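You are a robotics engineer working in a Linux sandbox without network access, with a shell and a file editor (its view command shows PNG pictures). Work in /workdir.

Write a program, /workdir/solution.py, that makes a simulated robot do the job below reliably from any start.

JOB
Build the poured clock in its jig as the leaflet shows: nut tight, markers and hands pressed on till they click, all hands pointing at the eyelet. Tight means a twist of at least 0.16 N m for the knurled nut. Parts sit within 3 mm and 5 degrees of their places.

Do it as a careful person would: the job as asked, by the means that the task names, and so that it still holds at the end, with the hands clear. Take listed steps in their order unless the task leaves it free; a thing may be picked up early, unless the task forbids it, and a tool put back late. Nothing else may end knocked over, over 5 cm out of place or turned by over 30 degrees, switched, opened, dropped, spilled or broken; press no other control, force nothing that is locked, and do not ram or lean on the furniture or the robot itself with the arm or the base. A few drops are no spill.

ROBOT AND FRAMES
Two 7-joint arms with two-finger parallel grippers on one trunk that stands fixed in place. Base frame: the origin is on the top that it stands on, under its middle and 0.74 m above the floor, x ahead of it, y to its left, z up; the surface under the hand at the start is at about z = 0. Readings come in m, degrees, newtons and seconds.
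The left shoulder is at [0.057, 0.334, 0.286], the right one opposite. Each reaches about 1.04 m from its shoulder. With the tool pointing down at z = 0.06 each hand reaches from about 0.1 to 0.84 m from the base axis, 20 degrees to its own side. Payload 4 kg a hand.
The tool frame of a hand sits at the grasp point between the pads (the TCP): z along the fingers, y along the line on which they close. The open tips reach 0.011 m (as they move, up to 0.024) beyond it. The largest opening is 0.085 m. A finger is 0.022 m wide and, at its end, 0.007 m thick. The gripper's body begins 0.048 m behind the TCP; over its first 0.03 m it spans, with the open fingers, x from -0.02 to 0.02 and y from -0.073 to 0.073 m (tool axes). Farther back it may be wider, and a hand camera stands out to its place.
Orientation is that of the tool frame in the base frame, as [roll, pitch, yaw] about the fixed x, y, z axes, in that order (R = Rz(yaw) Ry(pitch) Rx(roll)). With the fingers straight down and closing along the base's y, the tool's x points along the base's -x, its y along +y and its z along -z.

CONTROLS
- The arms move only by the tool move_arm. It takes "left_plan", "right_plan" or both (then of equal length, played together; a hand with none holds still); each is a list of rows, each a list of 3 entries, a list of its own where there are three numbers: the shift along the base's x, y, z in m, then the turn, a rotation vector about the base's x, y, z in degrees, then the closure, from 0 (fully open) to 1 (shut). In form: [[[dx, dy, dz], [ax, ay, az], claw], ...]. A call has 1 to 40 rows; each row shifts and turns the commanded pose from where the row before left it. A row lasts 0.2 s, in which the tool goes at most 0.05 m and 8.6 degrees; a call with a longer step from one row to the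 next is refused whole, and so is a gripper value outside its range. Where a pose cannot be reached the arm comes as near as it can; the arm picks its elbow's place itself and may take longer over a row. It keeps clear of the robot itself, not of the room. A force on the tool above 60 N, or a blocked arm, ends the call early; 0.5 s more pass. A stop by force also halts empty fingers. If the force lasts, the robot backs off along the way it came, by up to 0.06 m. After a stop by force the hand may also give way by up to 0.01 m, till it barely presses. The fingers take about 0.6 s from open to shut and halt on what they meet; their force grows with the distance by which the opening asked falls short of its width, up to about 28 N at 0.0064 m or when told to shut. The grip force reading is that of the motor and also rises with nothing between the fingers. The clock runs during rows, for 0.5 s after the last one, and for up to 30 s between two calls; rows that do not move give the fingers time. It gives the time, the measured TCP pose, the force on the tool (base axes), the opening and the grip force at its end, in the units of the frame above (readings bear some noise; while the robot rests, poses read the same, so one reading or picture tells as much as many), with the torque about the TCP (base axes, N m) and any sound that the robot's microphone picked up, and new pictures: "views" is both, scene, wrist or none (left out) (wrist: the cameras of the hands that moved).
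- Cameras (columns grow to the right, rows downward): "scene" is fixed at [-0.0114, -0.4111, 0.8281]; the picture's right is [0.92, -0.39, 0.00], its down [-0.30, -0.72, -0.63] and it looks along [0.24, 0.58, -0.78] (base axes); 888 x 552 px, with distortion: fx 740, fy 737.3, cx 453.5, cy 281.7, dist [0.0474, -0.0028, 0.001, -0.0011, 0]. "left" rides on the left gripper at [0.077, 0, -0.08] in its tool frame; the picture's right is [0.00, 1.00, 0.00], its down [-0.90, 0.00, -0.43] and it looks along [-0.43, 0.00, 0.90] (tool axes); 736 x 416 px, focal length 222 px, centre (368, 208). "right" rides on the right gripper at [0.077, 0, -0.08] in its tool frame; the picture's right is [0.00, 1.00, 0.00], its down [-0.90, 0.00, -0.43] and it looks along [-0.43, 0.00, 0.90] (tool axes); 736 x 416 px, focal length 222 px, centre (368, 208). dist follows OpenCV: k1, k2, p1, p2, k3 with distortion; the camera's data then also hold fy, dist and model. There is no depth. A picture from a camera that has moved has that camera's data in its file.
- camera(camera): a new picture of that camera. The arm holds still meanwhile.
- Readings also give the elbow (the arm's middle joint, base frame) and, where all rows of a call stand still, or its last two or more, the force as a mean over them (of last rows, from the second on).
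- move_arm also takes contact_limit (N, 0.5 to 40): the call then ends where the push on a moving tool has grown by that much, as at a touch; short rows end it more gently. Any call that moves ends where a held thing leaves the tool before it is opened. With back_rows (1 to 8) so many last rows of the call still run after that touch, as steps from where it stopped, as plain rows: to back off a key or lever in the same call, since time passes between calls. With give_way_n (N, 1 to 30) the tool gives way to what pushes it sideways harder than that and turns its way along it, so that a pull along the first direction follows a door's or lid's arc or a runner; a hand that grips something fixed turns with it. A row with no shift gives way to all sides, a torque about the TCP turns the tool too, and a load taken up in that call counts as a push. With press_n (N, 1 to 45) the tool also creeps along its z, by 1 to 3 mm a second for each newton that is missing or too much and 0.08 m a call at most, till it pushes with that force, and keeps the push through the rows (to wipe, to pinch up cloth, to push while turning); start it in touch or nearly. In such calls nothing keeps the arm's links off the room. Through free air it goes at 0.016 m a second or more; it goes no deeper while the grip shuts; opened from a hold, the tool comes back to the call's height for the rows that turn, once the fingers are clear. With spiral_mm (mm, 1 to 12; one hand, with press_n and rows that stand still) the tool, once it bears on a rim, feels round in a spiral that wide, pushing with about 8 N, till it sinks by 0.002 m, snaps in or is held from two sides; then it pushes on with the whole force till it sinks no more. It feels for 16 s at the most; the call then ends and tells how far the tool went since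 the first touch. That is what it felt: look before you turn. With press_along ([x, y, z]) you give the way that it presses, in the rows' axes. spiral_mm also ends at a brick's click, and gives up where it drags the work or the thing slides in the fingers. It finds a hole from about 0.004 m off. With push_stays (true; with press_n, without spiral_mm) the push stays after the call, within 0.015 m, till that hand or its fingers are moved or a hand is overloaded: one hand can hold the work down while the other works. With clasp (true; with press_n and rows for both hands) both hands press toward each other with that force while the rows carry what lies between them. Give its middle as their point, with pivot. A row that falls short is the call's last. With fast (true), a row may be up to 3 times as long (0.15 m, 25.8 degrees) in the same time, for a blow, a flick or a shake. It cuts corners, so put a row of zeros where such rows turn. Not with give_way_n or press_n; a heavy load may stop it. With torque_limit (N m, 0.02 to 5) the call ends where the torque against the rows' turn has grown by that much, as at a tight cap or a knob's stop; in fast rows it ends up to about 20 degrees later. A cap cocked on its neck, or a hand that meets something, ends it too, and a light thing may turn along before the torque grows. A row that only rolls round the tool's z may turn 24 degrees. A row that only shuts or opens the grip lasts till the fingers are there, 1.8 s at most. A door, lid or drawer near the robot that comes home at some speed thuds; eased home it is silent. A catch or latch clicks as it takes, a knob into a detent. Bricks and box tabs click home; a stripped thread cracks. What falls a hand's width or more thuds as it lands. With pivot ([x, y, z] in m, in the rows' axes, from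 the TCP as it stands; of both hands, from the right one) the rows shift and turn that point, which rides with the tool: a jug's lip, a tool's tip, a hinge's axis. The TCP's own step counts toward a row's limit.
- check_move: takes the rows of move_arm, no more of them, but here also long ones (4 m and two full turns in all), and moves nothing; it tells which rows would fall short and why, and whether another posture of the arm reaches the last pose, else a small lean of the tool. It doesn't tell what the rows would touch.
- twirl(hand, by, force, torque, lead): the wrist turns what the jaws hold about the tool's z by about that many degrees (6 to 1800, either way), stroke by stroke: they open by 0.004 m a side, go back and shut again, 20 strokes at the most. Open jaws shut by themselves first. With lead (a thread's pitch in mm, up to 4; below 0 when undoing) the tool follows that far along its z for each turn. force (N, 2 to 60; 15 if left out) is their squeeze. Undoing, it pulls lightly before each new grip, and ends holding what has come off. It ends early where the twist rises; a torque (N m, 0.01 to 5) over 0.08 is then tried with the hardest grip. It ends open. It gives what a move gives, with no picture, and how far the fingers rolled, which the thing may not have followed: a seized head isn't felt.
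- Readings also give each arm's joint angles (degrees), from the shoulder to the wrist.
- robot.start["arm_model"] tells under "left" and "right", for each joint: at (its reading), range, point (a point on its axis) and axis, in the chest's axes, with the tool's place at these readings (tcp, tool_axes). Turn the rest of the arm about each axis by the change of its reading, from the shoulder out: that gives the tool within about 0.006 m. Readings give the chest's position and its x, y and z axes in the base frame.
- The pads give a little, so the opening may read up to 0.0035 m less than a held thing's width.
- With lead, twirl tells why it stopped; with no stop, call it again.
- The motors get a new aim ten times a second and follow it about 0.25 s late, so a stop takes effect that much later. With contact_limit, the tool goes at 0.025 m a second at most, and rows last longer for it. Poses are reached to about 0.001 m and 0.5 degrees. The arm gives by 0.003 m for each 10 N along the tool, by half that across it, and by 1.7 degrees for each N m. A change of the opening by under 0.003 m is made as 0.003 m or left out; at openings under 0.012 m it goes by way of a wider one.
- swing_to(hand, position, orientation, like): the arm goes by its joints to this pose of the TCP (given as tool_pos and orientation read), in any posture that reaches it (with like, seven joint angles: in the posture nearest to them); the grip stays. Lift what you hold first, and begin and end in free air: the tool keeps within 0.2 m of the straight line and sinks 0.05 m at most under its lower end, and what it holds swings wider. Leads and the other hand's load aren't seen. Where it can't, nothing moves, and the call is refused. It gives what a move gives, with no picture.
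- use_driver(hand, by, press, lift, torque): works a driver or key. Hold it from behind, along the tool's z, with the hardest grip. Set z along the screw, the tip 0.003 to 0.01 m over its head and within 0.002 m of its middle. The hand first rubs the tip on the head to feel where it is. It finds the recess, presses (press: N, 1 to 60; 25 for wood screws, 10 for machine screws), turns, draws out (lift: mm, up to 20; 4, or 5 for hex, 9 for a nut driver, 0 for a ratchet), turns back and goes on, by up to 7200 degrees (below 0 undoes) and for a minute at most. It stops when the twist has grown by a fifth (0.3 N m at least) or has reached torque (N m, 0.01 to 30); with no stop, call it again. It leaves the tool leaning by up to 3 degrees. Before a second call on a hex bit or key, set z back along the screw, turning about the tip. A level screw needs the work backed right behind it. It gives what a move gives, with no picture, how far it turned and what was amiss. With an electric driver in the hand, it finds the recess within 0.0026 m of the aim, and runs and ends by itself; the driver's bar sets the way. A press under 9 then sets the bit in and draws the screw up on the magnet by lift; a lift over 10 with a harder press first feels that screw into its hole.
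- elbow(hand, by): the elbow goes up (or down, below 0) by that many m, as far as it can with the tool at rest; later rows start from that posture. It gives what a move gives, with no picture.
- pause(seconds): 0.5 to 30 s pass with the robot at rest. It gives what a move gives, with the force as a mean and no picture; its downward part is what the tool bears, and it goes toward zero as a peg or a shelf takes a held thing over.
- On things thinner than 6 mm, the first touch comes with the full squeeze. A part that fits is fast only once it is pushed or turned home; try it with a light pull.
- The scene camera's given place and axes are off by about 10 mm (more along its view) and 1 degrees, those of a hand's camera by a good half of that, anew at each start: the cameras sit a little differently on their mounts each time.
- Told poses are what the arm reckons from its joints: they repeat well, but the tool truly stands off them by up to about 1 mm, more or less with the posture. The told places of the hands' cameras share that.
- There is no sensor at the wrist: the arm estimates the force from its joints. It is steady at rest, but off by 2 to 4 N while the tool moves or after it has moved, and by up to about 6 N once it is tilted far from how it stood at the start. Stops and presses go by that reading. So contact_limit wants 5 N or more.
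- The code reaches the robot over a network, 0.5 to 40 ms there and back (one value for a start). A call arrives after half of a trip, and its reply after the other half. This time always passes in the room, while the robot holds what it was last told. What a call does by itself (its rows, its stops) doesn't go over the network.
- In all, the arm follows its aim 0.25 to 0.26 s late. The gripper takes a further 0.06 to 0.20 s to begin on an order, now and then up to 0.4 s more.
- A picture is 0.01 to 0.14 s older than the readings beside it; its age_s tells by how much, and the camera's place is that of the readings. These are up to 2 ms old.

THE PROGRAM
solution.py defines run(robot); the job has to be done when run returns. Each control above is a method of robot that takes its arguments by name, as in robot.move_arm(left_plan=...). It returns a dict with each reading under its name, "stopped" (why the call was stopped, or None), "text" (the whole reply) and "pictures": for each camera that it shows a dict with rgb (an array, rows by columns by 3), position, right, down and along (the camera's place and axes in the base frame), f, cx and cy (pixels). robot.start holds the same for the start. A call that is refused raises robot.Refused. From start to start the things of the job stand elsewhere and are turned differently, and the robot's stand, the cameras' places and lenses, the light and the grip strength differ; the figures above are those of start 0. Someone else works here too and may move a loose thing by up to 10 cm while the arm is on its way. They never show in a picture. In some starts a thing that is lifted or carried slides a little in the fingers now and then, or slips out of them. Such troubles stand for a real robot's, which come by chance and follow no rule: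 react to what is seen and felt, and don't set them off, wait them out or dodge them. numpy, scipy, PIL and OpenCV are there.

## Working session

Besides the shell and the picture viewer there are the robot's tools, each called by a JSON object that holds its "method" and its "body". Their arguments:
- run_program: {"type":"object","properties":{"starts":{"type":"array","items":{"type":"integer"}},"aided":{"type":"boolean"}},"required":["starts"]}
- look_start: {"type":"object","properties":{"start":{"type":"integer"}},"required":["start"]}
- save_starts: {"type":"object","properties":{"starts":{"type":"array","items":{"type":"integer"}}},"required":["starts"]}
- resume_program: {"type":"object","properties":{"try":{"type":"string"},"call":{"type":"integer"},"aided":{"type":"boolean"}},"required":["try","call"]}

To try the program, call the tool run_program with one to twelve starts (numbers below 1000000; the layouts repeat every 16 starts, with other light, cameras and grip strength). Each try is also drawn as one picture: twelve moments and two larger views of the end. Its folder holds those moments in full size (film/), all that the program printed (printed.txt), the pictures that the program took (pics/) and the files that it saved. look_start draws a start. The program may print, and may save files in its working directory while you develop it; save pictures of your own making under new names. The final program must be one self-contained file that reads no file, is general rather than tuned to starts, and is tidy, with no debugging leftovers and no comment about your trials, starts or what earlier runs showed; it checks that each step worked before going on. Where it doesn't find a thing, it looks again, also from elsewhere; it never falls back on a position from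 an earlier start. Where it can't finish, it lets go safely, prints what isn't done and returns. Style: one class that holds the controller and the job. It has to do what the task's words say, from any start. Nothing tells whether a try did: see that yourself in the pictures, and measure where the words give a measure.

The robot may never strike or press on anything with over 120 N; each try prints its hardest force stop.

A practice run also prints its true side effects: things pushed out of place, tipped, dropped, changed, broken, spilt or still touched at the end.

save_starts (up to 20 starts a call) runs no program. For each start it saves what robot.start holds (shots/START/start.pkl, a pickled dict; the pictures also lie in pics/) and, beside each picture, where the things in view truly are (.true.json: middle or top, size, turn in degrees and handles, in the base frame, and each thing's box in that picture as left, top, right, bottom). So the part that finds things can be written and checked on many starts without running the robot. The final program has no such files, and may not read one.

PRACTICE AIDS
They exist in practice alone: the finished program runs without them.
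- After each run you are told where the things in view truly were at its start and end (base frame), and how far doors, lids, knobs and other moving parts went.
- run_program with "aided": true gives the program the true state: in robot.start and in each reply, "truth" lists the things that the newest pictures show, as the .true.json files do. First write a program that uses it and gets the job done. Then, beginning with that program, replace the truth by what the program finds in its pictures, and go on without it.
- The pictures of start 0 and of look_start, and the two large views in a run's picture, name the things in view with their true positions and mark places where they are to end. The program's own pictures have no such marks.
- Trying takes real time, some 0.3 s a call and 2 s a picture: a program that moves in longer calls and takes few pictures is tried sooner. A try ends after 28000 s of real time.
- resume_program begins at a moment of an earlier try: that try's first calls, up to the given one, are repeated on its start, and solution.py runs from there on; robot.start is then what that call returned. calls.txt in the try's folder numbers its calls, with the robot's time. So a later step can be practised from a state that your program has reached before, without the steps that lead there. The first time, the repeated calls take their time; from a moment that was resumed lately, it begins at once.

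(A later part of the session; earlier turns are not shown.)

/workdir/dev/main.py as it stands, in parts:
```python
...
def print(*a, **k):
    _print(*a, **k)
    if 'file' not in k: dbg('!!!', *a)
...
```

```bash
cd /workdir; head -5 runs/052_start1015/calls.txt | cut -c1-300; awk '{print $3}' runs/052_start1015/calls.txt | sort | uniq -c | sort -rn | head; cat src/f_robot.py | sed -n 1,420p
```

```text
1 0.1 s check_move
2 8.4 s move_arm
3 8.4 s check_move
4 10.3 s move_arm
5 10.3 s camera
    930 s


# ---------------------------------------------------------------- the robot and its job

CRADLE_OPENING = 50.0
TRIES = 12
STROKE = 150.0
NUT_TWIST = 0.185  # N m
STIFFNESS = 2.1  # of an arm along its tool, in N per mm
PARKING = {"left": (330, 480, 260), "right": (380, -480, 260)}
SURVEY = {  # the camera's place, then the tool's heading and lean
    "left": [(330, 340, 250, 45, 0), (330, 90, 250, 15, 0), (300, -50, 220, 90, 20), (300, 130, 250, 100, -20),
             (260, 0, 250, 170, 0), (400, 130, 220, 180, -15), (330, 230, 250, 180, 15), (300, 60, 230, 235, 0),
             (350, 340, 250, 250, 0)],
    "right": [(330, -270, 250, -40, 0), (330, -20, 250, -15, 0), (300, -50, 220, -90, 20), (320, -320, 250, -100, 0),
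              (330, -400, 250, -180, 0), (400, -130, 220, -180, -15), (240, -190, 260, -170, 15),
              (240, 40, 250, -180, 0), (300, -100, 240, -235, -20), (320, -370, 250, -250, 0)]}
KIT = [(FACE, 1), (MOVEMENT, 1), (NUT, 1), (RUBBER, 1), (STEEL, 1), (HOUR_HAND, 1), (MINUTE_HAND, 1), (SECOND_HAND, 1),
       (LARGE, 4), (SMALL, 8)]


class ClockBuilder:
    """Finds the kit with the hands' cameras and builds the clock. A mishap raises RuntimeError and is tried again."""

    def __init__(self, robot):
        self.robot = robot
        self.state = robot.start
        self.mishaps = (RuntimeError, ValueError, robot.Refused)
        chest = np.array(robot.start["chest position"]) * 1000
        self.arms = {hand: arm_from(robot.start["arm_model"][hand], chest) for hand in HANDS}
        self.cameras = {hand: SimpleNamespace(mount=np.eye(4), offset=np.zeros(3), grey=np.full(3, 128.0))
                        for hand in HANDS}
        self.aim = {hand: self.pose(hand) for hand in HANDS}
        self.opening = {hand: FULL_OPENING for hand in HANDS}
        self.load = {hand: None for hand in HANDS}
        self.clicked = False
        self.loose, self.built, self.lost, self.failed = [], [], [], []
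        self.jig = self.anchor = self.clock = self.clutter = self.leaflet = self.rack_heading = None

    # ------------------------------------------------------------ moving

    def pose(self, hand):
        """The measured tool pose, in the frame that both arms share."""
        position = np.array(self.state[hand + "_tool_pos"]) * 1000 - self.cameras[hand].offset
        return frame(position, Rotation.from_euler("xyz", self.state[hand + "_orientation"], degrees=True).as_matrix())

    def width(self, hand):
        return self.state[hand + "_grip_width"] * 1000

    def plans(self, paths):
        return {hand + "_plan": [[((b[:3, 3] - a[:3, 3]) / 1000).tolist(),
                                  Rotation.from_matrix(b[:3, :3] @ a[:3, :3].T).as_rotvec(degrees=True).tolist(),
                                  1 - self.opening[hand] / FULL_OPENING]
                                 for a, b in zip([self.aim[hand]] + poses, poses)] for hand, poses in paths.items()}

    def follow(self, paths, **options):
        """Takes the hands through their poses, a row each; tells whether they got to the end."""
        for first in range(0, max(map(len, paths.values())), 40):
            pieces = {hand: poses[first:first + 40] for hand, poses in paths.items()}
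            self.state = self.robot.move_arm(**self.plans(pieces), **options)
            self.clicked |= any(line.startswith("heard") and "snap" in line for line in self.state["text"].split("\n"))
            halted = self.state["stopped"] or any(np.linalg.norm((self.pose(hand) - piece[-1])[:3, 3]) > 25
                                                  for hand, piece in pieces.items())
            for hand, piece in pieces.items():
                self.aim[hand] = self.pose(hand) if halted or "press_n" in options else piece[-1]
            if halted:
                return False
        return True

    def move(self, hand, goal, step=20.0, **options):
        return self.follow({hand: between(self.aim[hand], goal, step)}, **options)

    def set_grip(self, hand, opening):
        self.opening[hand] = opening
        self.follow({hand: [self.aim[hand]]})

    def reachable(self, paths):
        sparse = {hand: poses[::-int(np.ceil(len(poses) / 40))][::-1] for hand, poses in paths.items()}
        return "fall short" not in self.robot.check_move(**self.plans(sparse))["text"]

    def spins(self, hand, goal):
        """Both ways to turn to the goal's heading, first the one that leaves the wrist most room."""
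        arm, start = self.arms[hand], self.aim[hand]
        first, last = (bearing(wrist_of(arm, pose)) for pose in (start, goal))
        short = wrap(heading_of(goal) - heading_of(start))
        roll = self.state[hand + "_joint angles"][6] * arm.signs[6] + wrap(last - first)
        return sorted((short, short - np.copysign(360, short)), key=lambda spin: abs(roll - spin) + 0.3 * abs(spin))

    def route(self, hand, goal, spin):
        """Up, across and down to the goal, keeping the wrist out of the dead zone round the shoulder."""
        arm, start = self.arms[hand], self.aim[hand]
        if apart(start[:3, 3], goal[:3, 3]) < 12 and abs(spin) < 20:
            return between(start, goal, 30, spin) + [goal]
        first, last = (within_reach(arm, at_height(pose, max(pose[2, 3], TRAVEL_Z))) for pose in (start, goal))
        nearest = min(np.hypot(*wrist_of(arm, pose)[:2]) for pose in (first, last))
        path = between(start, first, 40, least=0)
        for pose in between(first, last, 36, spin):
            path += between((path or [start])[-1], within_reach(arm, pose, nearest), 48, least=0)
        return path + between(last, goal, 30, least=0) + [goal]

    def low_route(self, hand, goal, spin):
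        """A way that keeps the load just clear of what stands on the bench, bowed round what is tall."""
        arm, start, load = self.arms[hand], self.aim[hand], self.load[hand]
        points = np.vstack([hand_points(round(load.width))]
                           + [apply(load.grip, body.rims[:, :3]) for body in load.part.solids])
        floor = np.maximum(ndimage.maximum_filter(self.room(clutter=TALL_CLUTTER)[..., 0], 15), 10) + 12
        nearest = min(np.hypot(*wrist_of(arm, pose)[:2]) for pose in (start, goal))
        straight = [start] + between(start, goal, 20, spin)
        aside = np.outer(np.sin(np.linspace(0, np.pi, len(straight))), np.cross(UP, goal[:3, 3] - start[:3, 3]))
        ways = []
        for bow in (0, -0.15, 0.15, -0.3, 0.3):
            poses = [within_reach(arm, shifted(pose, bow * by), nearest) for pose, by in zip(straight, aside)]
            levels = ndimage.maximum_filter1d([pose[2, 3] + max(look_up(floor, places) - places[:, 2])
                                               for pose in poses for places in [apply(pose, points)]], 3)
            ways.append((levels.mean() + 15 * abs(bow), list(map(at_height, poses, levels))))
        path = []
        for pose in min(ways, key=lambda way: way[0])[1] + [goal]:
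            path += between((path or [start])[-1], pose, 28, least=0)
        return path + [goal]

    def travel(self, hand, goal, beyond=None):
        """Goes to a pose in free air if a way there, and on to the pose beyond, is in reach. Loads are kept low."""
        low = self.load[hand] and max(self.aim[hand][2, 2], goal[2, 2]) < -0.8
        for spin in self.spins(hand, goal):
            for route in (self.low_route, self.route) if low else (self.route,):
                path = route(hand, goal, spin)
                if self.reachable({hand: path + ([] if beyond is None else between(goal, beyond, 30))}):
                    arrived = self.follow({hand: path})
                    self.arrive(hand)
                    return arrived
        return False

    def swing(self, hand, goal):
        """Goes to a pose by the joints, for when the present posture has no way there."""
        start, high = (within_reach(self.arms[hand], at_height(pose, max(pose[2, 3], 220)), 300)
                       for pose in (self.aim[hand], goal))
        self.move(hand, start, 40)
        told = (high[:3, 3] + self.cameras[hand].offset) / 1000
        for _, joints in postures(self.arms[hand], high)[:3]:
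            try:
                self.state = self.robot.swing_to(hand=hand, position=told.tolist(), orientation=roll_pitch_yaw(high),
                                                 like=joints.tolist())
            except self.robot.Refused:
                continue
            self.aim[hand] = self.pose(hand)
            return True
        return False

    def arrive(self, hand):
        """After a move in free air: trims the aim toward where the tool is, and checks the hand's load."""
        gap = self.pose(hand)[:3, 3] - self.aim[hand][:3, 3]
        self.aim[hand] = self.pose(hand) if np.linalg.norm(gap) > 3 else blend(self.aim[hand], self.pose(hand), 0.4)
        if self.load[hand] and not self.holds(hand):
            raise RuntimeError(f"the {self.load[hand].part.name} left the fingers")
        if self.state["stopped"]:
            raise RuntimeError(f"the {hand} arm was stopped on its way")

    def grips(self, hand, width, tolerance):
        """Whether the fingers have halted on something about that wide."""
        return max(0.4 * width, width - tolerance) < self.width(hand) < width + tolerance

    def holds(self, hand):
        return self.grips(hand, self.load[hand].width, 2.8)

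    def option(self, hand, pose, lift, opening, room=None, cost=0.0, **facts):
        """A pose to work at, the pose to come from, and a cost for posture, crowding and the way there."""
        hover = shifted(pose, lift * UP) if self.load[hand] else backed(pose, lift)
        found = postures(self.arms[hand], pose)
        cost += found[0][0] if found else np.inf
        cost += max(0, 155 - np.hypot(*wrist_of(self.arms[OTHER[hand]], pose)[:2])) / 5
        if found and room is not None:
            cost += crowding(room, pose, opening)
        cost += abs(wrap(heading_of(pose) - heading_of(self.aim[hand]))) / 300 + self.parked(hand)
        return SimpleNamespace(hand=hand, pose=pose, hover=hover, opening=opening, cost=cost, **facts)

    def go_over_best(self, options, alone=True):
        """Brings a hand over the cheapest option that it can work, and returns that option."""
        cheapest = min((option.cost for option in options), default=np.inf)
        options, order = [option for option in options if option.cost < cheapest + 8], []
        while options and len(order) < 12:
            best = min(options, key=lambda option: option.cost + sum(likeness(option, tried) for tried in order))
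            order.append(best)
            options = [option for option in options if option is not best]
        for by_joints in (False, True):
            for option in order[:3] if by_joints else order:
                if alone:
                    self.park(OTHER[option.hand])
                if not self.load[option.hand]:
                    self.opening[option.hand] = option.opening
                if (not by_joints or self.swing(option.hand, option.hover)) \
                        and self.travel(option.hand, option.hover, option.pose):
                    return option
        raise RuntimeError("a place is out of reach")

    def parked(self, hand):
        return apart(self.aim[hand][:3, 3], PARKING[hand]) < 20

    def park(self, hand):
        if not self.parked(hand):
            self.go_over_best([self.option(hand, frame(PARKING[hand], tool_axes(heading)), 0, FULL_OPENING)
                               for heading in range(0, 360, 30)], alone=False)

    def feel_down(self, hand, goal, limit=6.0):
        """Goes down to just past the goal, or till it meets that force; tells how far short it ends."""
        self.move(hand, shifted(goal, -limit / 3 * UP), 2.5, contact_limit=limit)
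        return float(self.pose(hand)[2, 3] - goal[2, 3])

    def back_off(self, hand, by=60.0):
        start = self.aim[hand]
        self.follow({hand: between(start, backed(start, 10), 5) + between(backed(start, 10), backed(start, by), 25)})
        self.arrive(hand)

    # ------------------------------------------------------------ looking

    def look(self, hand):
        picture = self.robot.camera(camera=hand)["pictures"][hand]
        camera = self.cameras[hand]
        return view_from(picture, camera, shifted(self.pose(hand), camera.offset), self.width(hand))

    def survey(self, hand):
        """Pictures of the hand's side of the bench from all round."""
        self.park(OTHER[hand])
        self.opening[hand] = FULL_OPENING
        views = []
        for *place, heading, lean in SURVEY[hand]:
            pose = frame(place, tool_axes(heading, lean)) @ frame(-CAMERA)
            if self.travel(hand, pose) or (self.swing(hand, pose) and self.travel(hand, pose)):
                views.append(self.look(hand))
        return views

    def look_round(self, place, hands=HANDS, height=140.0):
        """Pictures of a place from up to four sides, by the hand that has it easiest."""
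        room = self.room() if self.jig else None

        def options(hand, heading):
            poses = [(backed(frame(place * [1, 1, 0], tool_axes(heading + turn, lean)), height),
                      abs(turn) / 50 - lean / 15) for turn in (0, -20, 20) for lean in (0, -18, -35)]
            return [self.option(hand, pose, 0, FULL_OPENING, room, cost) for pose, cost in poses
                    if room is None or not blocks_sight(room, pose, place)]

        sides = {hand: [options(hand, bearing(self.arms[hand].shoulder - place) + turn)
                        for turn in (-120, -40, 40, 120)] for hand in hands}
        hand = min(hands, key=lambda hand: sum(min([8] + [option.cost for option in side]) for side in sides[hand]))
        roll = self.state[hand + "_joint angles"][6] * self.arms[hand].signs[6]
        views = []
        for side in sides[hand][::1 if roll > 0 else -1]:
            with suppress(RuntimeError):
                self.go_over_best(side)
                views.append(self.look(hand))
        return views

    def calibrate(self, hand, views):
        """Measures a hand's camera from its views, keeping what is known of the arm's offset."""
        offset = self.cameras[hand].offset
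        self.cameras[hand] = measure_camera(views)
        self.cameras[hand].offset = offset
        for view in views:
            corrected(view, self.cameras[hand])

    def take_bearings(self):
        """Measures both cameras, ties both arms to the jig and finds the kit."""
        views, jig = [], None
        for hand in ("right", "left"):
            seen = self.survey(hand)
            if jig is None:
                self.calibrate(hand, seen)
                sightings = search(seen, JIG, [0], BENCH_LOW, BENCH_HIGH, [], 1)
                if not sightings:
                    raise RuntimeError("the jig was not found")
                jig = sightings[0]
            close = self.look_round(place_of(jig), [hand], 150)
            self.calibrate(hand, seen + close)
            found = identify(close, JIG, [jig.pose, shifted(jig.pose, 2 * UP)], loose=(3, 3, 3, 0.01, 0.01, 5))
            if hand == "right":
                ways = [at_height(turned(found.pose, turn), 0) for turn in (0, 180)]
                jig.pose = max(ways, key=lambda pose: share_of(close, "plain", apply(pose, [[EYELET, 0, 56]])))
            # The arms know their height over the top that they stand on, so an error in height is the camera's.
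            error, camera = place_of(found) - place_of(jig), self.cameras[hand]
            camera.offset += error * [1, 1, 0]
            camera.mount = shifted(camera.mount, error[2] * close[0].tool[:3, 2] @ close[0].told[:3, :3])
            self.aim[hand] = shifted(self.aim[hand], -error * [1, 1, 0])
            views += [corrected(view, camera) for view in seen + close]
        self.jig, self.anchor, self.clock = jig, jig, jig.pose
        self.built = [SimpleNamespace(part=JIG_BULK, pose=jig.pose), SimpleNamespace(part=ROBOT_BULK, pose=np.eye(4))]
        spots = np.vstack([camera.spots for camera in self.cameras.values()])
        tall = spots[(spots[:, 2] > 60) & (spots[:, 0] > place_of(jig)[0] + 100)]
        self.leaflet = np.median(tall[:, 0] - LEAFLET_SLOPE * tall[:, 2]) if len(tall) else BENCH_HIGH[0]
        self.take_stock(views)

    def take_stock(self, views):
        """Finds the loose parts, and maps what else stands on the bench."""
        self.loose = []
        for part, count in KIT:
            self.loose += search(views, part, part.rests, BENCH_LOW, (self.leaflet - 10, BENCH_HIGH[1]),
                                 self.built + self.loose, count)
        self.clutter = footprints(views) & (ndimage.maximum_filter(heights_of(
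            [thing for thing in self.loose if thing.part.kind in ("marker", "movement")]), 3) == 0)
        self.built += [SimpleNamespace(part=FACE_STAND, pose=at_height(thing.pose, 0))
                       for thing in self.loose if thing.part is FACE]
        racked = [place_of(thing) for thing in self.loose if thing.part.kind == "washer"]
        self.rack_heading = bearing(racked[0] - racked[1]) + 90 if len(racked) > 1 else 0.0
        self.built += [SimpleNamespace(part=WASHER_STAND, pose=frame(place * [1, 1, 0], rot("z", self.rack_heading)))
                       for place in racked]

    def room(self, thing=None, ahead=False, clutter=LOW_CLUTTER):
        """How high things stand round a loose thing; ahead counts the face as already in the jig."""
        others = [other for other in self.loose + self.built if other is not thing]
        if ahead:
            others.append(SimpleNamespace(part=FACE, pose=at_height(self.clock, FACE.seat)))
        heights = heights_of(others)
        if thing is None or on_the_table(thing.part, thing.pose)[2, 3] > thing.pose[2, 3] - 4:
            heights = np.maximum(heights, clutter * self.clutter)
        ahead_of_leaflet = BENCH_LOW[0] + BENCH_CELL * np.arange(len(heights)) - self.leaflet + 15
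        return with_margins(np.maximum(heights, ahead_of_leaflet[:, None] / LEAFLET_SLOPE).astype(np.float32))

    def seek(self, part, near=None):
        """Looks for a part that is not where it was: round its last place, then over the whole bench."""
        known, seen = self.loose + self.built, []
        levels = {0.0, *part.rests}
        if part is not FACE:
            levels |= {RACK_BASE, JIG_BASE, TRAY_TOP, *FACE.rests}
            levels |= {thing.pose[2, 3] + flat.top
                       for flat in (FACE, MOVEMENT) for thing in known if thing.part is flat}
        far_end = np.array([self.leaflet - 10, BENCH_HIGH[1]])

        def trust(thing):
            failures = sum(apart(backed(pose, -24)[:3, 3], place_of(thing)) < 15 for pose in self.failed)
            return thing.quality - 0.06 * failures - (0 if near is None else apart(near, place_of(thing)) / 2500)

        def sightings(views, low, high, count):
            found = search(views, part, sorted(levels), low, high, known, count) if views else []
            if views and not any(trust(thing) > CERTAIN for thing in found):
                found += rummage(views, part, low, high, known)
            return sorted(found, key=trust, reverse=True)

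        def close_look(place):
            seen.extend(sightings(self.look_round(place), np.maximum(place[:2] - 130, BENCH_LOW),
                                  np.minimum(place[:2] + 130, far_end), 2))
            return any(trust(thing) > CERTAIN for thing in seen)

        if near is None or not close_look(near):
            if near is not None and part.kind == "washer" and apart(near, self.clock[:3, 3]) < 70:
                self.check_shaft(part)
            hints = sightings(self.survey("left") + self.survey("right"), BENCH_LOW, far_end, 3)
            if not any(close_look(place_of(hint)) for hint in hints[:4]):
                seen += hints
        if not seen:
            raise RuntimeError(f"no {part.name} was found")
        found = max(seen, key=trust)
        self.loose.append(settled(found) if part.kind in ("washer", "hand") else found)
        return self.loose[-1]

    def check_shaft(self, part):
        """A washer that was lost near the shaft may have fallen onto its seat; then there is no more to seek."""
        seat = at_height(self.clock, part.landing)
        over = self.go_over_best([self.option(hand, grip_pose(seat[:3, 3], heading, part.width), 60, part.width + 9)
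                                  for hand in HANDS for heading in range(0, 360, 30)])
        if self.is_seated(over.hand, part, seat):
            self.built.append(SimpleNamespace(part=part, pose=seat))
            self.lost.clear()
            raise RuntimeError(f"the {part.name} fell onto its seat")

    def forget(self, thing):
        self.loose = [other for other in self.loose if other is not thing]

    def confirm(self, thing, view):
        """The thing as a close view shows it, or None if it is not there as believed."""
        seen = identify([view], thing.part, [thing.pose], 7.5)
        if not as_expected(seen) or apart(place_of(seen), place_of(thing)) > 4:
            return None
        if thing.part.kind == "marker":
            views, levels = [view] + thing.views[:2], thing.part.rests if thing.views else [0.0]
            rival = identify(views, thing.part, resting_poses(thing.part, levels, place_of(seen)))
            differs = rival.pose[:3, 2] @ seen.pose[:3, 2] < 0.8 or abs(rival.pose[2, 3] - seen.pose[2, 3]) > 4
            if differs and rival.gain > refine(views, thing.part, seen.pose).gain + 3:
                return None
        return seen

    def load_seen(self, hand, view):
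        """The held part as the hand's camera shows it; it takes clear edges to believe that it slid far."""
        tool, load = self.pose(hand), self.load[hand]
        slides = np.arange(-8, 8.1, 0.5)
        turns = np.arange(-12, 13, 2) if load.part.kind == "hand" else [0]
        _, pose = max((best_shift([view], load.part, turned(tool @ load.grip, turn), np.outer(slides, tool[:3, 0]),
                                  1.2 * np.minimum(slides ** 2, 9)) for turn in turns), key=lambda item: item[0])
        return refine([view], load.part, pose, (0.7, 0.1, 0.01, 0.01, 0.01, 3), tool[:3, :3])

    # ------------------------------------------------------------ handling

    def grasps(self, thing, able=HANDS, ahead=False):
        """Every way for either hand to take a thing. It costs more if it went wrong before, or if it leaves the
        thing in a hand that is not able to mount it."""
        room, slack = self.room(thing, ahead), 20 if thing.part is MOVEMENT else 8

        def extra(hand, use, pose):
            detour = use != "move" and (OTHER[hand] if use == "pass" else hand) not in able
            return 3 * detour + sum(4 * np.exp(-apart(backed(failed, -24)[:3, 3], backed(pose, -24)[:3, 3]) / 10)
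                                    * (failed[:3, 1] @ pose[:3, 1]) ** 8 for failed in self.failed)

        return [self.option(hand, pose, 60, max(width, thing.part.width) + slack, room, cost + extra(hand, use, pose),
                            use=use, width=width)
                for use, cost, pose, width in grips_for(thing, self.rack_heading, len(self.failed)) for hand in HANDS]

    def pick(self, thing, able=HANDS):
        """Takes hold of a thing after a close look at it, and lifts it; returns the grasp."""
        doubted = None
        for _ in range(4):
            grasp = self.go_over_best(self.grasps(thing, able))
            seen = self.confirm(thing, self.look(grasp.hand))
            if seen or doubted and apart(place_of(doubted), place_of(thing)) < 4:
                break
            self.forget(thing)
            doubted, thing = thing, self.seek(thing.part, place_of(thing))
        else:
            raise RuntimeError(f"the {thing.part.name} is not where it was seen")
        hand, part, seen = grasp.hand, thing.part, seen or thing
        goal = seen.pose @ np.linalg.inv(thing.pose) @ grasp.pose
        thing.pose = seen.pose
        self.forget(thing)
        self.failed.append(goal)
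```

View /workdir/runs/052_start1015/film.png

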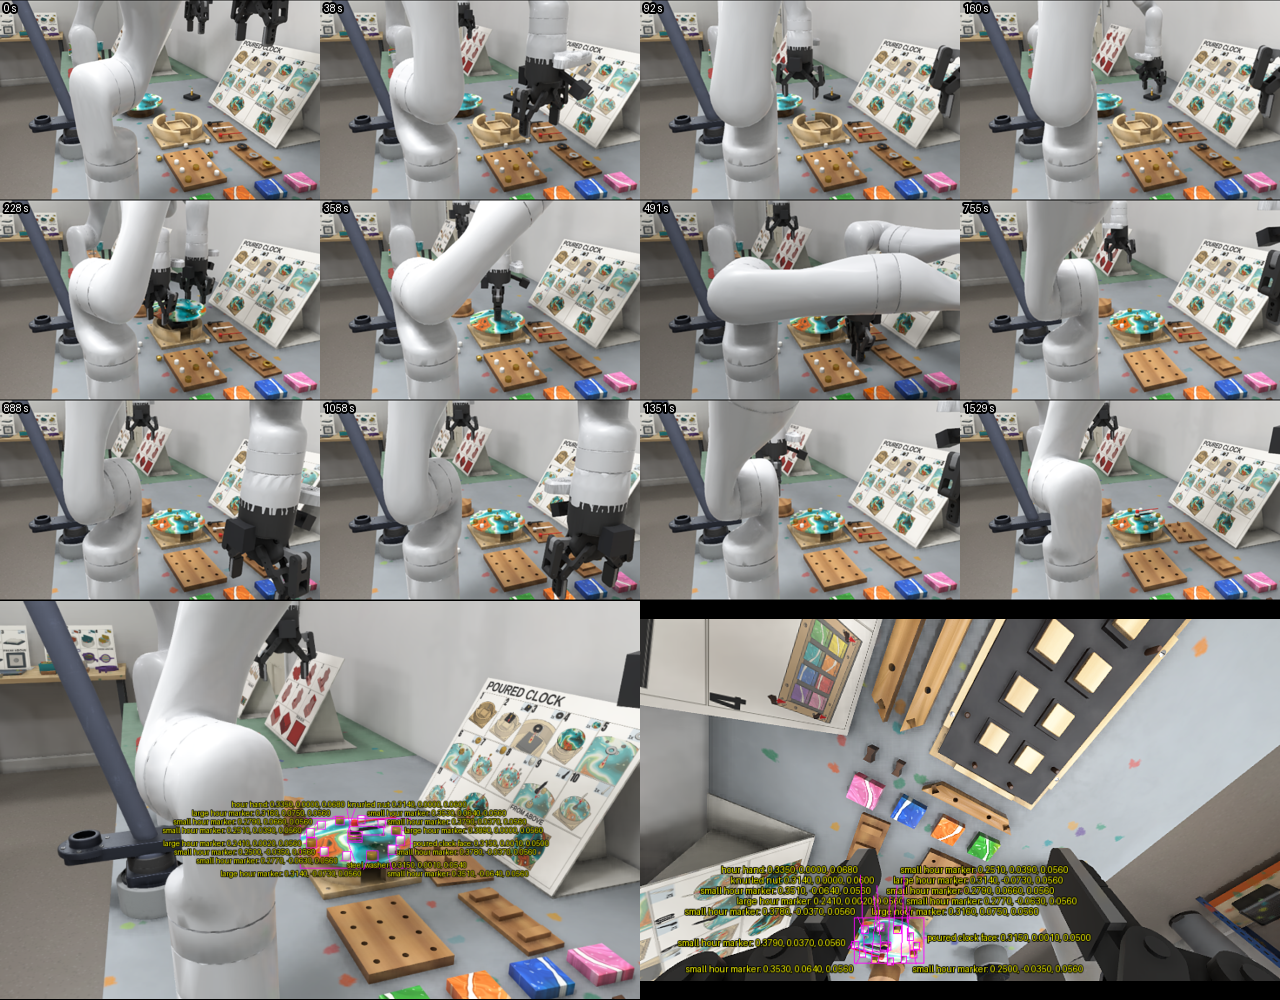

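```bash
cd /workdir && sed -n 420,900p src/f_robot.py
```

```text
        self.failed.append(goal)
        self.lost.append((part, place_of(thing)))
        free = self.move(hand, backed(goal, 22), 5, contact_limit=10) and self.move(hand, goal, 4, contact_limit=6)
        if np.linalg.norm(self.pose(hand)[:3, 3] - goal[:3, 3]) > (4 if free else 2.5):
            raise RuntimeError(f"the fingers did not get down beside the {part.name}")
        if grasp.use == "pinch":
            self.move(hand, shifted(self.aim[hand], -2.5 * UP))
        elif not free:
            self.move(hand, backed(self.aim[hand], 0.6))
        grip = np.linalg.inv(self.pose(hand)) @ seen.pose
        grip[1, 3] -= apply(grip, UP * 7.5 if part.kind == "marker" else np.zeros(3))[1]
        self.set_grip(hand, part.width - 4 if part is RUBBER or grasp.use == "pinch" else 0)
        if not self.grips(hand, grasp.width, 2.5):
            self.set_grip(hand, grasp.opening)
            raise RuntimeError(f"the fingers missed the {part.name}")
        self.lost.pop()
        self.load[hand] = SimpleNamespace(part=part, grip=grip, width=max(self.width(hand), grasp.width),
                                          rest=thing.pose)
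        self.move(hand, shifted(self.aim[hand], 15 * UP), 5)
        self.arrive(hand)
        self.failed.pop()
        return grasp

    def release(self, hand):
        """Lets go and backs off; returns the part where it was left."""
        load = self.load[hand]
        left = SimpleNamespace(part=load.part, pose=self.pose(hand) @ load.grip, views=[])
        self.load[hand] = None
        self.set_grip(hand, load.width + 9)
        self.back_off(hand)
        return left

    def set_down(self, hand):
        """Puts the load on a free spot of the table that is easy to reach; returns it as a loose thing."""
        load, room = self.load[hand], self.room(ahead=True)
        free = ndimage.distance_transform_edt(room[..., 0] < 5) * BENCH_CELL
        needed = 20 + max(np.linalg.norm(body.corners, axis=1).max() for body in load.part.solids)

        def bother(spot):
            return (sum(max(0, abs(apart(spot, self.arms[arm].shoulder) - 470) - 160) for arm in HANDS) / 15
                    + apart(spot, self.aim[hand][:3, 3]) / 200 - min(look_up(free, spot), needed + 25) / 12)

        spots = grid_over((120, -500), (self.leaflet - 70, 400), 20).reshape(-1, 3)
        spots = sorted(spots[look_up(free, spots) > needed], key=bother)[:8]
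        rests = [(cost + bother(spot), frame(spot, rot("z", turn)) @ stance)
                 for cost, stance in stances_for(load) for spot in spots for turn in range(0, 360, 30)]
        choice = self.go_over_best([self.option(hand, pose, 25, load.width + 9, room, cost, rest=rest)
                                    for cost, rest in rests
                                    for pose in [rest @ np.linalg.inv(load.grip)] if pose[2, 2] < -0.35])
        self.move(hand, shifted(choice.pose, 8 * UP))
        self.move(hand, shifted(choice.pose, -3 * UP), 2, contact_limit=5)
        thing = self.release(hand)
        upright = frame(choice.rest[:3, 3] * [1, 1, 0], rot("z", heading_of(choice.rest)))
        thing.pose = choice.rest if load.part.kind == "marker" or askew(choice.rest, 50) else upright
        self.loose.append(thing)
        return thing

    def hand_over(self, giver):
        """The other hand takes the marker, held by its peg, by the head; returns that hand."""
        taker, load = OTHER[giver], self.load[giver]
        heading, meeting = -90 * SIDE[taker], np.array([400, self.clock[1, 3] + 140, 200])
        taking = frame(meeting, tool_axes(heading, 90) @ rot("z", 180)) @ frame(UP * -fingertip(load.part.width))
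        grip = frame(UP * (fingertip(load.part.width) + load.part.tips), rot("x", 180))
        givings = [taking @ grip @ frame(np.zeros(3), rot("z", turn)) @ np.linalg.inv(load.grip)
                   for turn in range(0, 360, 2)]
        giving = max(givings, key=lambda pose: pose[2, 0] - pose[2, 2])
        self.go_over_best([self.option(giver, giving, 0, 0)])
        self.go_over_best([self.option(taker, taking, 50, 34)], alone=False)
        taking = self.pose(giver) @ np.linalg.inv(giving) @ taking
        self.move(taker, backed(taking, 15))
        if not self.move(taker, taking, 3, contact_limit=6):
            self.move(taker, backed(self.aim[taker], 2))
        self.set_grip(taker, 0)
        if not self.grips(taker, load.part.width, 2.5):
            self.set_grip(taker, 34)
            raise RuntimeError(f"the {taker} hand missed the {load.part.name}")
        self.load[taker] = SimpleNamespace(part=load.part, grip=grip, width=self.width(taker), rest=np.eye(4))
        self.release(giver)
        return taker

    def fetch(self, part, place=np.zeros(3)):
        """Returns the hand that holds such a part, gripped fit for mounting it at that place of the clock."""
        point = apply(self.clock, place + UP * (part.seat + part.tips))
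        costs = {hand: min(self.option(hand, grip_pose(point, heading, part.width), 0, 0).cost
                           for heading in range(0, 360, 30)) for hand in HANDS}
        able = [hand for hand in HANDS if costs[hand] < min(costs.values()) + 5]
        for _ in range(5):
            things = [thing for thing in self.loose if thing.part is part] or [self.seek(part)]
            grasp = self.pick(min(things, key=lambda thing: apart(place_of(thing), self.clock[:3, 3])), able)
            hand = self.hand_over(grasp.hand) if grasp.use == "pass" else grasp.hand
            if grasp.use != "move" and hand in able:
                return hand
            self.set_down(hand)
        raise RuntimeError(f"no good grip on the {part.name}")

    def free_hands(self):
        """Backs both hands off, sets down what they hold and notes what they lost."""
        for hand in HANDS:
            if self.load[hand] and not self.holds(hand):
                self.lost.append((self.load[hand].part, self.pose(hand)[:3, 3]))
                self.load[hand] = None
            if not self.load[hand] and self.opening[hand] < self.width(hand) - 1:
                self.set_grip(hand, self.width(hand) + 8)
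            self.aim[hand] = self.pose(hand)
            if not self.parked(hand):
                self.back_off(hand, 50)
        for hand in HANDS:
            if self.load[hand]:
                self.set_down(hand)

    def attempt(self, step, *arguments):
        """Does a step; after a mishap it frees the hands, finds what was lost and begins the step again."""
        for tries in range(TRIES):
            try:
                if tries:
                    self.free_hands()
                while self.lost:
                    self.seek(*self.lost[0])
                    self.lost.pop(0)
                return step(*arguments)
            except self.mishaps as mishap:
                if tries == TRIES - 1:
                    raise
                print(f"Trying again: {mishap}.")

    # ------------------------------------------------------------ the job

    def line_up(self, hand, place, turns, above):
        """Carries the load over its seat and lines it up from one look at both; returns the tool's pose there."""
        load = self.load[hand]
        seats = [self.clock @ frame(place + UP * load.part.seat, rot("z", turn)) for turn in turns]
        room = self.room()
        choice = self.go_over_best([self.option(hand, seat @ np.linalg.inv(load.grip), above - load.part.seat,
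                                                load.width + 9, room, seat=seat) for seat in seats])
        view = self.look(hand)
        held, anchor = self.load_seen(hand, view), refine([view], self.anchor.part, self.anchor.pose)
        load.grip = np.linalg.inv(self.pose(hand)) @ held.pose
        return anchor.pose @ np.linalg.inv(self.anchor.pose) @ choice.seat @ np.linalg.inv(load.grip)

    def slip_on(self, hand, goal, first, slack):
        """Lowers the load from the first height to within slack of the goal. Where it catches, it slides in a spiral
        and then tries places round about. Returns the goal as it was found."""
        self.move(hand, shifted(goal, first * UP), 15)
        self.clicked = False
        for number, offset in enumerate([(0, 0), (0, 0), *circle(1.0, count=6), *circle(2.0, count=8)]):
            trial = shifted(goal, np.r_[offset, 0])
            if number == 1:
                self.follow({hand: [self.aim[hand]] * 3}, press_n=8, spiral_mm=3, press_along=[0, 0, -1])
                trial = at_height(self.aim[hand], goal[2, 3])
            elif number:
                self.move(hand, shifted(self.aim[hand], 3 * UP))
                self.move(hand, at_height(trial, self.aim[hand][2, 3]))
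            short = self.feel_down(hand, trial)
            if not self.holds(hand):
                break
            if short < slack:
                return trial
        raise RuntimeError(f"the {self.load[hand].part.name} does not go on")

    def feel_top(self, hand, part, pose):
        """Sets the fingertips on a part that should lie at the pose; tells how much higher it is, and their goal."""
        top = grip_pose(apply(pose, UP * part.top), heading_of(self.aim[hand]), part.straddle)
        self.move(hand, backed(top, 12))
        self.set_grip(hand, part.straddle)
        return self.feel_down(hand, top), top

    def is_seated(self, hand, part, seat):
        """Whether a part lies at its seat under the hand: by a look, and by touch if that leaves a doubt."""
        seen = identify([self.look(hand)], part, [seat], 2.5)
        if seen.fit > 0.6 and apart(place_of(seen), seat[:3, 3]) < 3:
            return True
        high, _ = self.feel_top(hand, part, seat)
        self.back_off(hand)
        return -min(1.3, part.top / 2) < high < 2.5

    def leave_seated(self, hand):
        left = self.release(hand)
        seat = frame(self.clock[:3, 3] + UP * left.part.landing, left.pose[:3, :3])
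        if not self.is_seated(hand, left.part, seat):
            self.loose.append(left)
            raise RuntimeError(f"the {left.part.name} does not sit right")
        self.built.append(SimpleNamespace(part=left.part, pose=seat))

    def clear_round_jig(self):
        """Moves away the markers that would be hard to take once the face is in the jig."""
        def hindered(thing):
            now, then = (min(grasp.cost for grasp in self.grasps(thing, HANDS, ahead)) for ahead in (False, True))
            return then > max(4, now + 1)

        for marker in [thing for thing in self.loose if thing.part.kind == "marker" and hindered(thing)]:
            self.set_down(self.pick(marker).hand)

    def mount_movement(self):
        hand = self.fetch(MOVEMENT)
        self.slip_on(hand, self.line_up(hand, np.zeros(3), range(0, 360, 90), 70), 10, 4.5)
        self.leave_seated(hand)

    def mount_washer(self, part):
        if self.built[-1].part is not part:
            hand = self.fetch(part)
            goal = self.line_up(hand, np.zeros(3), range(0, 360, 30), 95)
            self.slip_on(hand, goal, 86 - part.seat, part.landing - part.seat + 3 - min(0, part.tips))
            self.leave_seated(hand)

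    def carry_face(self, hold, poses, **options):
        return self.follow({hand: [pose @ hold[hand] for pose in poses] for hand in HANDS}, **options)

    def reach_round_face(self, face, seat):
        """Brings both hands over the face's rim in a way that also lets them set it on its seat."""
        room, ways = self.room(face), []
        for angle in range(0, 360, 10):
            for flips in ((0, 0), (180, 180), (180, 0)):
                options = [self.option(hand, pose @ hold, 60, CRADLE_OPENING, room) for pose in (face.pose, seat)
                           for hand, hold in cradle(angle, flips, -4).items()]
                across = abs(wrap(bearing(options[0].pose[:3, 3] - options[1].pose[:3, 3]) - 90)) / 60
                roll = max(abs(wrap(heading_of(option.pose) - bearing(-wrist_of(self.arms[option.hand], option.pose))))
                           for option in options)
                cost = sum(option.cost for option in options) + across ** 2 + max(0, roll - 120) / 10
                ways.append((cost, angle, flips, options[:2]))
        above = [at_height(pose, 100) for pose in (face.pose, seat)]
        carry = [face.pose, *between(*above, 30), seat]
        for cost, angle, flips, options in sorted(ways, key=lambda way: way[0])[:12]:
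            if cost == np.inf:
                break
            with suppress(RuntimeError):
                self.go_over_best(options[:1])
                self.go_over_best(options[1:], alone=False)
                if self.reachable({hand: [pose @ hold for pose in carry]
                                   for hand, hold in cradle(angle, flips, 0).items()}):
                    return angle, flips
        raise RuntimeError("the face is out of reach")

    def mount_face(self):
        face = next((thing for thing in self.loose if thing.part is FACE), None) or self.seek(FACE)
        seat = at_height(self.clock, FACE.seat)
        way = self.reach_round_face(face, seat)
        seen = identify([self.look(hand) for hand in HANDS], FACE, [face.pose])
        if seen.quality < SURE:
            self.forget(face)
            self.seek(FACE, place_of(face))
            raise RuntimeError("the face was not where it had been")
        loose, tight = cradle(*way, -4), cradle(*way, 6)
        self.carry_face(loose, between(at_height(seen.pose, seen.pose[2, 3] + 60), seen.pose, 12))
        for squeeze in (0, 2, 4, 6):
            self.carry_face(cradle(*way, squeeze), [seen.pose])
        lifted, over = at_height(seen.pose, 100), at_height(seat, 100)
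        self.carry_face(tight, between(seen.pose, lifted, 7) + between(lifted, over, 12, least=12)
                        + between(over, at_height(over, 88), 6))
        over = at_height(over, 88)
        self.forget(face)
        if apart(*(self.pose(hand)[:3, 3] for hand in HANDS)) < apart(*(hold[:3, 3] for hold in tight.values())) + 5:
            self.seek(FACE, seat[:3, 3])
            raise RuntimeError("the face left the hands")
        held = refine([self.look(hand) for hand in HANDS], FACE, over, (3, 3, 2, 1.5, 1.5, 5), wide=(8, 5))
        correction = np.linalg.inv(held.pose if held.quality > SURE else over) @ over
        correction = frame(correction[:3, 3], rot("z", bearing(correction[:3, 0])))
        self.carry_face(tight, [pose @ correction for pose in [over] * 2 + between(over, at_height(seat, 52), 4)])
        self.carry_face(tight, [pose @ correction for pose in between(at_height(seat, 52), at_height(seat, 43), 2)],
                        contact_limit=6)
        self.carry_face(loose, [seat @ correction] * 2 + between(seat, at_height(seat, 110), 15))
        placed = identify([self.look(hand) for hand in HANDS], FACE, [seat], loose=(3, 3, 3, 2, 2, 5))
        if placed.quality < SURE or abs(placed.pose[2, 3] - FACE.seat) > 2 or askew(placed.pose, 2):
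            self.loose.append(placed)
            raise RuntimeError("the face does not sit right")
        self.anchor = refine(placed.views, FACE, seat)
        self.clock = at_height(self.anchor.pose, 0)
        self.built.append(self.anchor)

    def roll(self, hand, angle, step, **options):
        """Turns the tool about its own axis, clockwise if above 0; tells whether it got to the end."""
        start, count = self.aim[hand], int(np.ceil(max(1, abs(angle) / step)))
        return self.follow({hand: [turned(start, -angle * n / count) for n in range(1, count + 1)]}, **options)

    def tighten_nut(self):
        """Screws the nut down, stroke by stroke, till it holds the twist; then feels its height."""
        seat = self.clock[:3, 3] + NUT.seat * UP
        headings = {hand: bearing(self.arms[hand].shoulder - seat) + STROKE / 2 for hand in HANDS}
        choice = self.go_over_best([self.option(hand, grip_pose(seat + 2 * UP, heading, NUT.width), 45, NUT.width + 9)
                                    for hand, heading in headings.items()])
        hand, grip = choice.hand, choice.pose
        self.move(hand, grip, 6, contact_limit=8)
        total = twist = 0.0
        while twist < NUT_TWIST:
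            self.set_grip(hand, 0)
            if not self.grips(hand, NUT.width, 2.5) or total > 11 * 360:
                raise RuntimeError("the nut does not get tight")
            if total < 360:
                self.move(hand, backed(self.aim[hand], -1))
            if not self.roll(hand, STROKE, 12, torque_limit=NUT_TWIST + 0.06):
                self.roll(hand, 8, 2)
            went = (heading_of(grip) - heading_of(self.aim[hand]) + 30) % 360 - 30
            # The arm's friction misleads the torque reading, but not what falls away as the fingers open.
            twist = self.state[hand + "_wrist_torque"][2]
            self.set_grip(hand, NUT.width + 9)
            twist -= self.state[hand + "_wrist_torque"][2]
            total += max(went, 20)
            self.move(hand, frame(grip[:3, 3], self.aim[hand][:3, :3]))
            self.roll(hand, -30 * round(went / 30), 24)
        high, _ = self.feel_top(hand, NUT, frame(seat))
        self.back_off(hand)
        if high > 1.8:
            raise RuntimeError("the nut binds before it is down")
        self.built[-1].pose = frame(seat)

    def push(self, hand, pose, force):
        """Pushes with that force on what the tool touches at the pose, then eases off."""
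        self.move(hand, backed(pose, -force / STIFFNESS), 1.5)
        self.move(hand, self.pose(hand), 3)

    def press_home(self, hand, goal):
        """Pushes the load on till it clicks; if it slides in the fingers first, the fingertips press on its top."""
        part, seat = self.load[hand].part, goal @ self.load[hand].grip
        self.push(hand, goal, 18)
        placed = self.release(hand)
        if not self.clicked:
            _, top = self.feel_top(hand, part, seat)
            for force in (22, 32):
                if not self.clicked:
                    self.push(hand, top, force)
            self.back_off(hand)
        if not self.clicked:
            self.loose.append(placed)
            raise RuntimeError(f"the {part.name} does not click")
        self.built.append(placed)

    def mount_marker(self, hour):
        hand = self.fetch(SMALL if hour % 3 else LARGE, HOURS[hour])
        goal = self.line_up(hand, HOURS[hour], range(0, 360, 20), 72)
        self.press_home(hand, self.slip_on(hand, goal, 8, 3.8))

    def mount_hand(self, part):
        hand = self.fetch(part)
        goal = self.line_up(hand, np.zeros(3), [0], 95)
        self.press_home(hand, self.slip_on(hand, goal, 86 - part.seat, 3.5))

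    def steps(self):
        return ([("finding the kit", self.take_bearings), ("clearing round the jig", self.clear_round_jig),
                 ("movement", self.mount_movement), ("rubber washer", self.mount_washer, RUBBER),
                 ("face", self.mount_face), ("steel washer", self.mount_washer, STEEL),
                 ("nut", self.mount_washer, NUT), ("tightening the nut", self.tighten_nut)]
                + [(f"marker {hour or 12}", self.mount_marker, hour)
                   for hour in sorted(range(12), key=lambda hour: hour % 3 > 0)]
                + [(part.name, self.mount_hand, part) for part in (HOUR_HAND, MINUTE_HAND, SECOND_HAND)])

    def run(self):
        steps = self.steps()
        try:
            while steps:
                self.attempt(*steps[0][1:])
                steps.pop(0)
            print("The clock is built.")
        except Exception as mishap:  # whatever went wrong, the hands have to let go safely
            print(f"Gave up: {mishap}. Not done: {', '.join(step[0] for step in steps)}.")
            with suppress(*self.mishaps):
                self.free_hands()
        for hand in HANDS:
            with suppress(*self.mishaps):
                self.park(hand)
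```

```bash
cd /workdir && for s in 1010 1011 1012 1013 1014 1015 1016 1017 1018 1019; do echo "$s calls $(wc -l < runs/052_start$s/calls.txt) $(awk '{print $4}' runs/052_start$s/calls.txt | sort | uniq -c | tr '\n' ' ')"; done; sed -n 95,260p runs/052_start1015/calls.txt | awk '{printf "%s:%s:%s ", $1,$2,substr($4,1,3)}'
```

```text
1010 calls 618      91 camera      98 check_move     429 move_arm 
1011 calls 575      77 camera      85 check_move     412 move_arm       1 swing_to 
1012 calls 569      76 camera      95 check_move     398 move_arm 
1013 calls 618      78 camera      89 check_move     450 move_arm       1 swing_to 
1014 calls 668      91 camera     106 check_move     471 move_arm 
1015 calls 930     193 camera     224 check_move     512 move_arm       1 swing_to 
1016 calls 751     118 camera     134 check_move     499 move_arm 
1017 calls 541      75 camera      79 check_move     387 move_arm 
1018 calls 757      86 camera     103 check_move     567 move_arm       1 swing_to 
1019 calls 605      87 camera      95 check_move     422 move_arm       1 swing_to 
95:143.9:mov 96:145.0:mov 97:145.3:che 98:148.2:mov 99:148.9:mov 100:150.9:mov 101:152.0:mov 102:153.3:mov 103:153.4:che 104:157.7:mov 105:157.7:cam 106:159.9:mov 107:161.6:mov 108:163.2:mov 109:164.4:mov 110:164.4:che 111:169.8:mov 112:169.8:cam 113:171.1:mov 114:172.8:mov 115:173.7:mov 116:175.0:mov 117:175.0:cam 118:176.0:mov 119:177.1:mov 120:178.8:mov 121:180.2:mov 122:180.3:che 123:182.8:mov 124:182.8:cam 125:185.0:mov 126:186.7:mov 127:187.8:mov 128:188.9:mov 129:189.0:che 130:192.9:mov 131:192.9:cam 132:193.8:mov 133:198.2:mov 134:199.1:mov 135:200.5:mov 136:200.5:cam 137:201.7:mov 138:202.6:mov 139:204.6:mov 140:206.1:mov 141:206.3:che 142:212.0:mov 143:212.1:che 144:217.0:mov 145:217.0:che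 146:217.0:cam 147:217.0:cam 148:218.8:mov 149:219.5:mov 150:220.2:mov 151:220.9:mov 152:221.6:mov 153:228.2:mov 154:228.2:cam 155:228.2:cam 156:231.0:mov 157:232.5:mov 158:234.4:mov 159:234.4:cam 160:234.4:cam 161:234.6:che 162:238.4:mov 163:238.4:che 164:241.3:mov 165:241.3:cam 166:243.5:mov 167:245.2:mov 168:246.1:mov 169:247.2:mov 170:247.3:che 171:251.9:mov 172:251.9:cam 173:252.7:mov 174:255.9:mov 175:256.9:mov 176:258.2:mov 177:258.2:cam 178:258.3:che 179:261.9:mov 180:262.0:che 181:264.7:mov 182:264.7:cam 183:266.9:mov 184:268.6:mov 185:269.5:mov 186:270.6:mov 187:270.6:che 188:275.2:mov 189:275.2:cam 190:276.0:mov 191:279.0:mov 192:279.9:mov 193:281.3:mov 194:281.3:cam 195:281.4:che 196:285.5:mov 197:287.7:mov 198:288.9:mov 199:289.6:mov 200:292.7:mov 201:293.6:mov 202:294.3:mov 203:297.0:mov 204:297.9:mov 205:298.6:mov 206:301.7:mov 207:302.6:mov 208:303.3:mov 209:306.0:mov 210:307.1:mov 211:307.8:mov 212:310.9:mov 213:312.0:mov 214:312.7:mov 215:315.8:mov 216:316.7:mov 217:321.8:mov 218:322.7:mov 219:323.4:mov 220:326.3:mov 221:327.4:mov 222:330.6:mov 223:331.5:mov 224:332.2:mov 225:335.1:mov 226:336.2:mov 227:339.8:mov 228:340.7:mov 229:341.4:mov 230:344.3:mov 231:345.4:mov 232:348.6:mov 233:349.4:mov 234:350.2:mov 235:353.1:mov 236:354.1:mov 237:357.2:mov 238:358.1:mov 239:358.8:mov 240:361.8:mov 241:362.9:mov 242:366.8:mov 243:367.7:mov 244:368.4:mov 245:371.4:mov 246:372.6:mov 247:375.7:mov 248:377.0:mov 249:377.7:mov 250:380.7:mov 251:381.8:mov 252:384.9:mov 253:385.9:mov 254:386.6:mov 255:389.6:mov 256:390.3:mov 257:391.4:mov 258:393.3:mov 259:394.6:mov 260:394.6:che 
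```

```bash
cd /workdir
cat > solution.py <<'EOF'
import numpy as np
from scipy.spatial.transform import Rotation


def run(robot):
    s = robot.start
    hand = min(("left", "right"), key=lambda h: s[h + "_tool_pos"][2])
    def show(tag, s):
        print(tag, hand, np.round(s[hand + "_tool_pos"], 4), np.round(s[hand + "_orientation"], 1), "F", s[hand + "_ft_force"], "T", s[hand + "_wrist_torque"], "w", s[hand + "_grip_width"], "q", s[hand + "_joint angles"], s.get("stopped"))
    def mv(rows, **k):
        return robot.move_arm(**{hand + "_plan": rows}, **k)
    show("start", s)
    op = 1 - (s[hand + "_grip_width"] * 1000 + 10) / 85
    for n in range(7):
        y0 = s[hand + "_orientation"][2]
        s = mv([[[0, 0, 0], [0, 0, -150 / 13], 1]] * 13, torque_limit=0.245)
        show("rolled", s)
        if s["stopped"]:
            s = mv([[[0, 0, 0], [0, 0, -2], 1]] * 4)
            show("more", s)
        went = (y0 - s[hand + "_orientation"][2] + 30) % 360 - 30
        t = s[hand + "_wrist_torque"][2]
        s = mv([[[0, 0, 0], [0, 0, 0], op]])
        show("open", s)
        print("   went", went, "twist", t - s[hand + "_wrist_torque"][2], [(x["name"], x.get("middle")) for x in s.get("truth", []) if "nut" in x["name"]] if isinstance(s.get("truth"), list) else "")
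        back = 30 * round(went / 30)
        if back:
            s = mv([[[0, 0, 0], [0, 0, back / 7], op]] * 7)
        s = mv([[[0, 0, 0], [0, 0, 0], 1]])
        show("closed", s)
EOF
```

```text
(no output)
```

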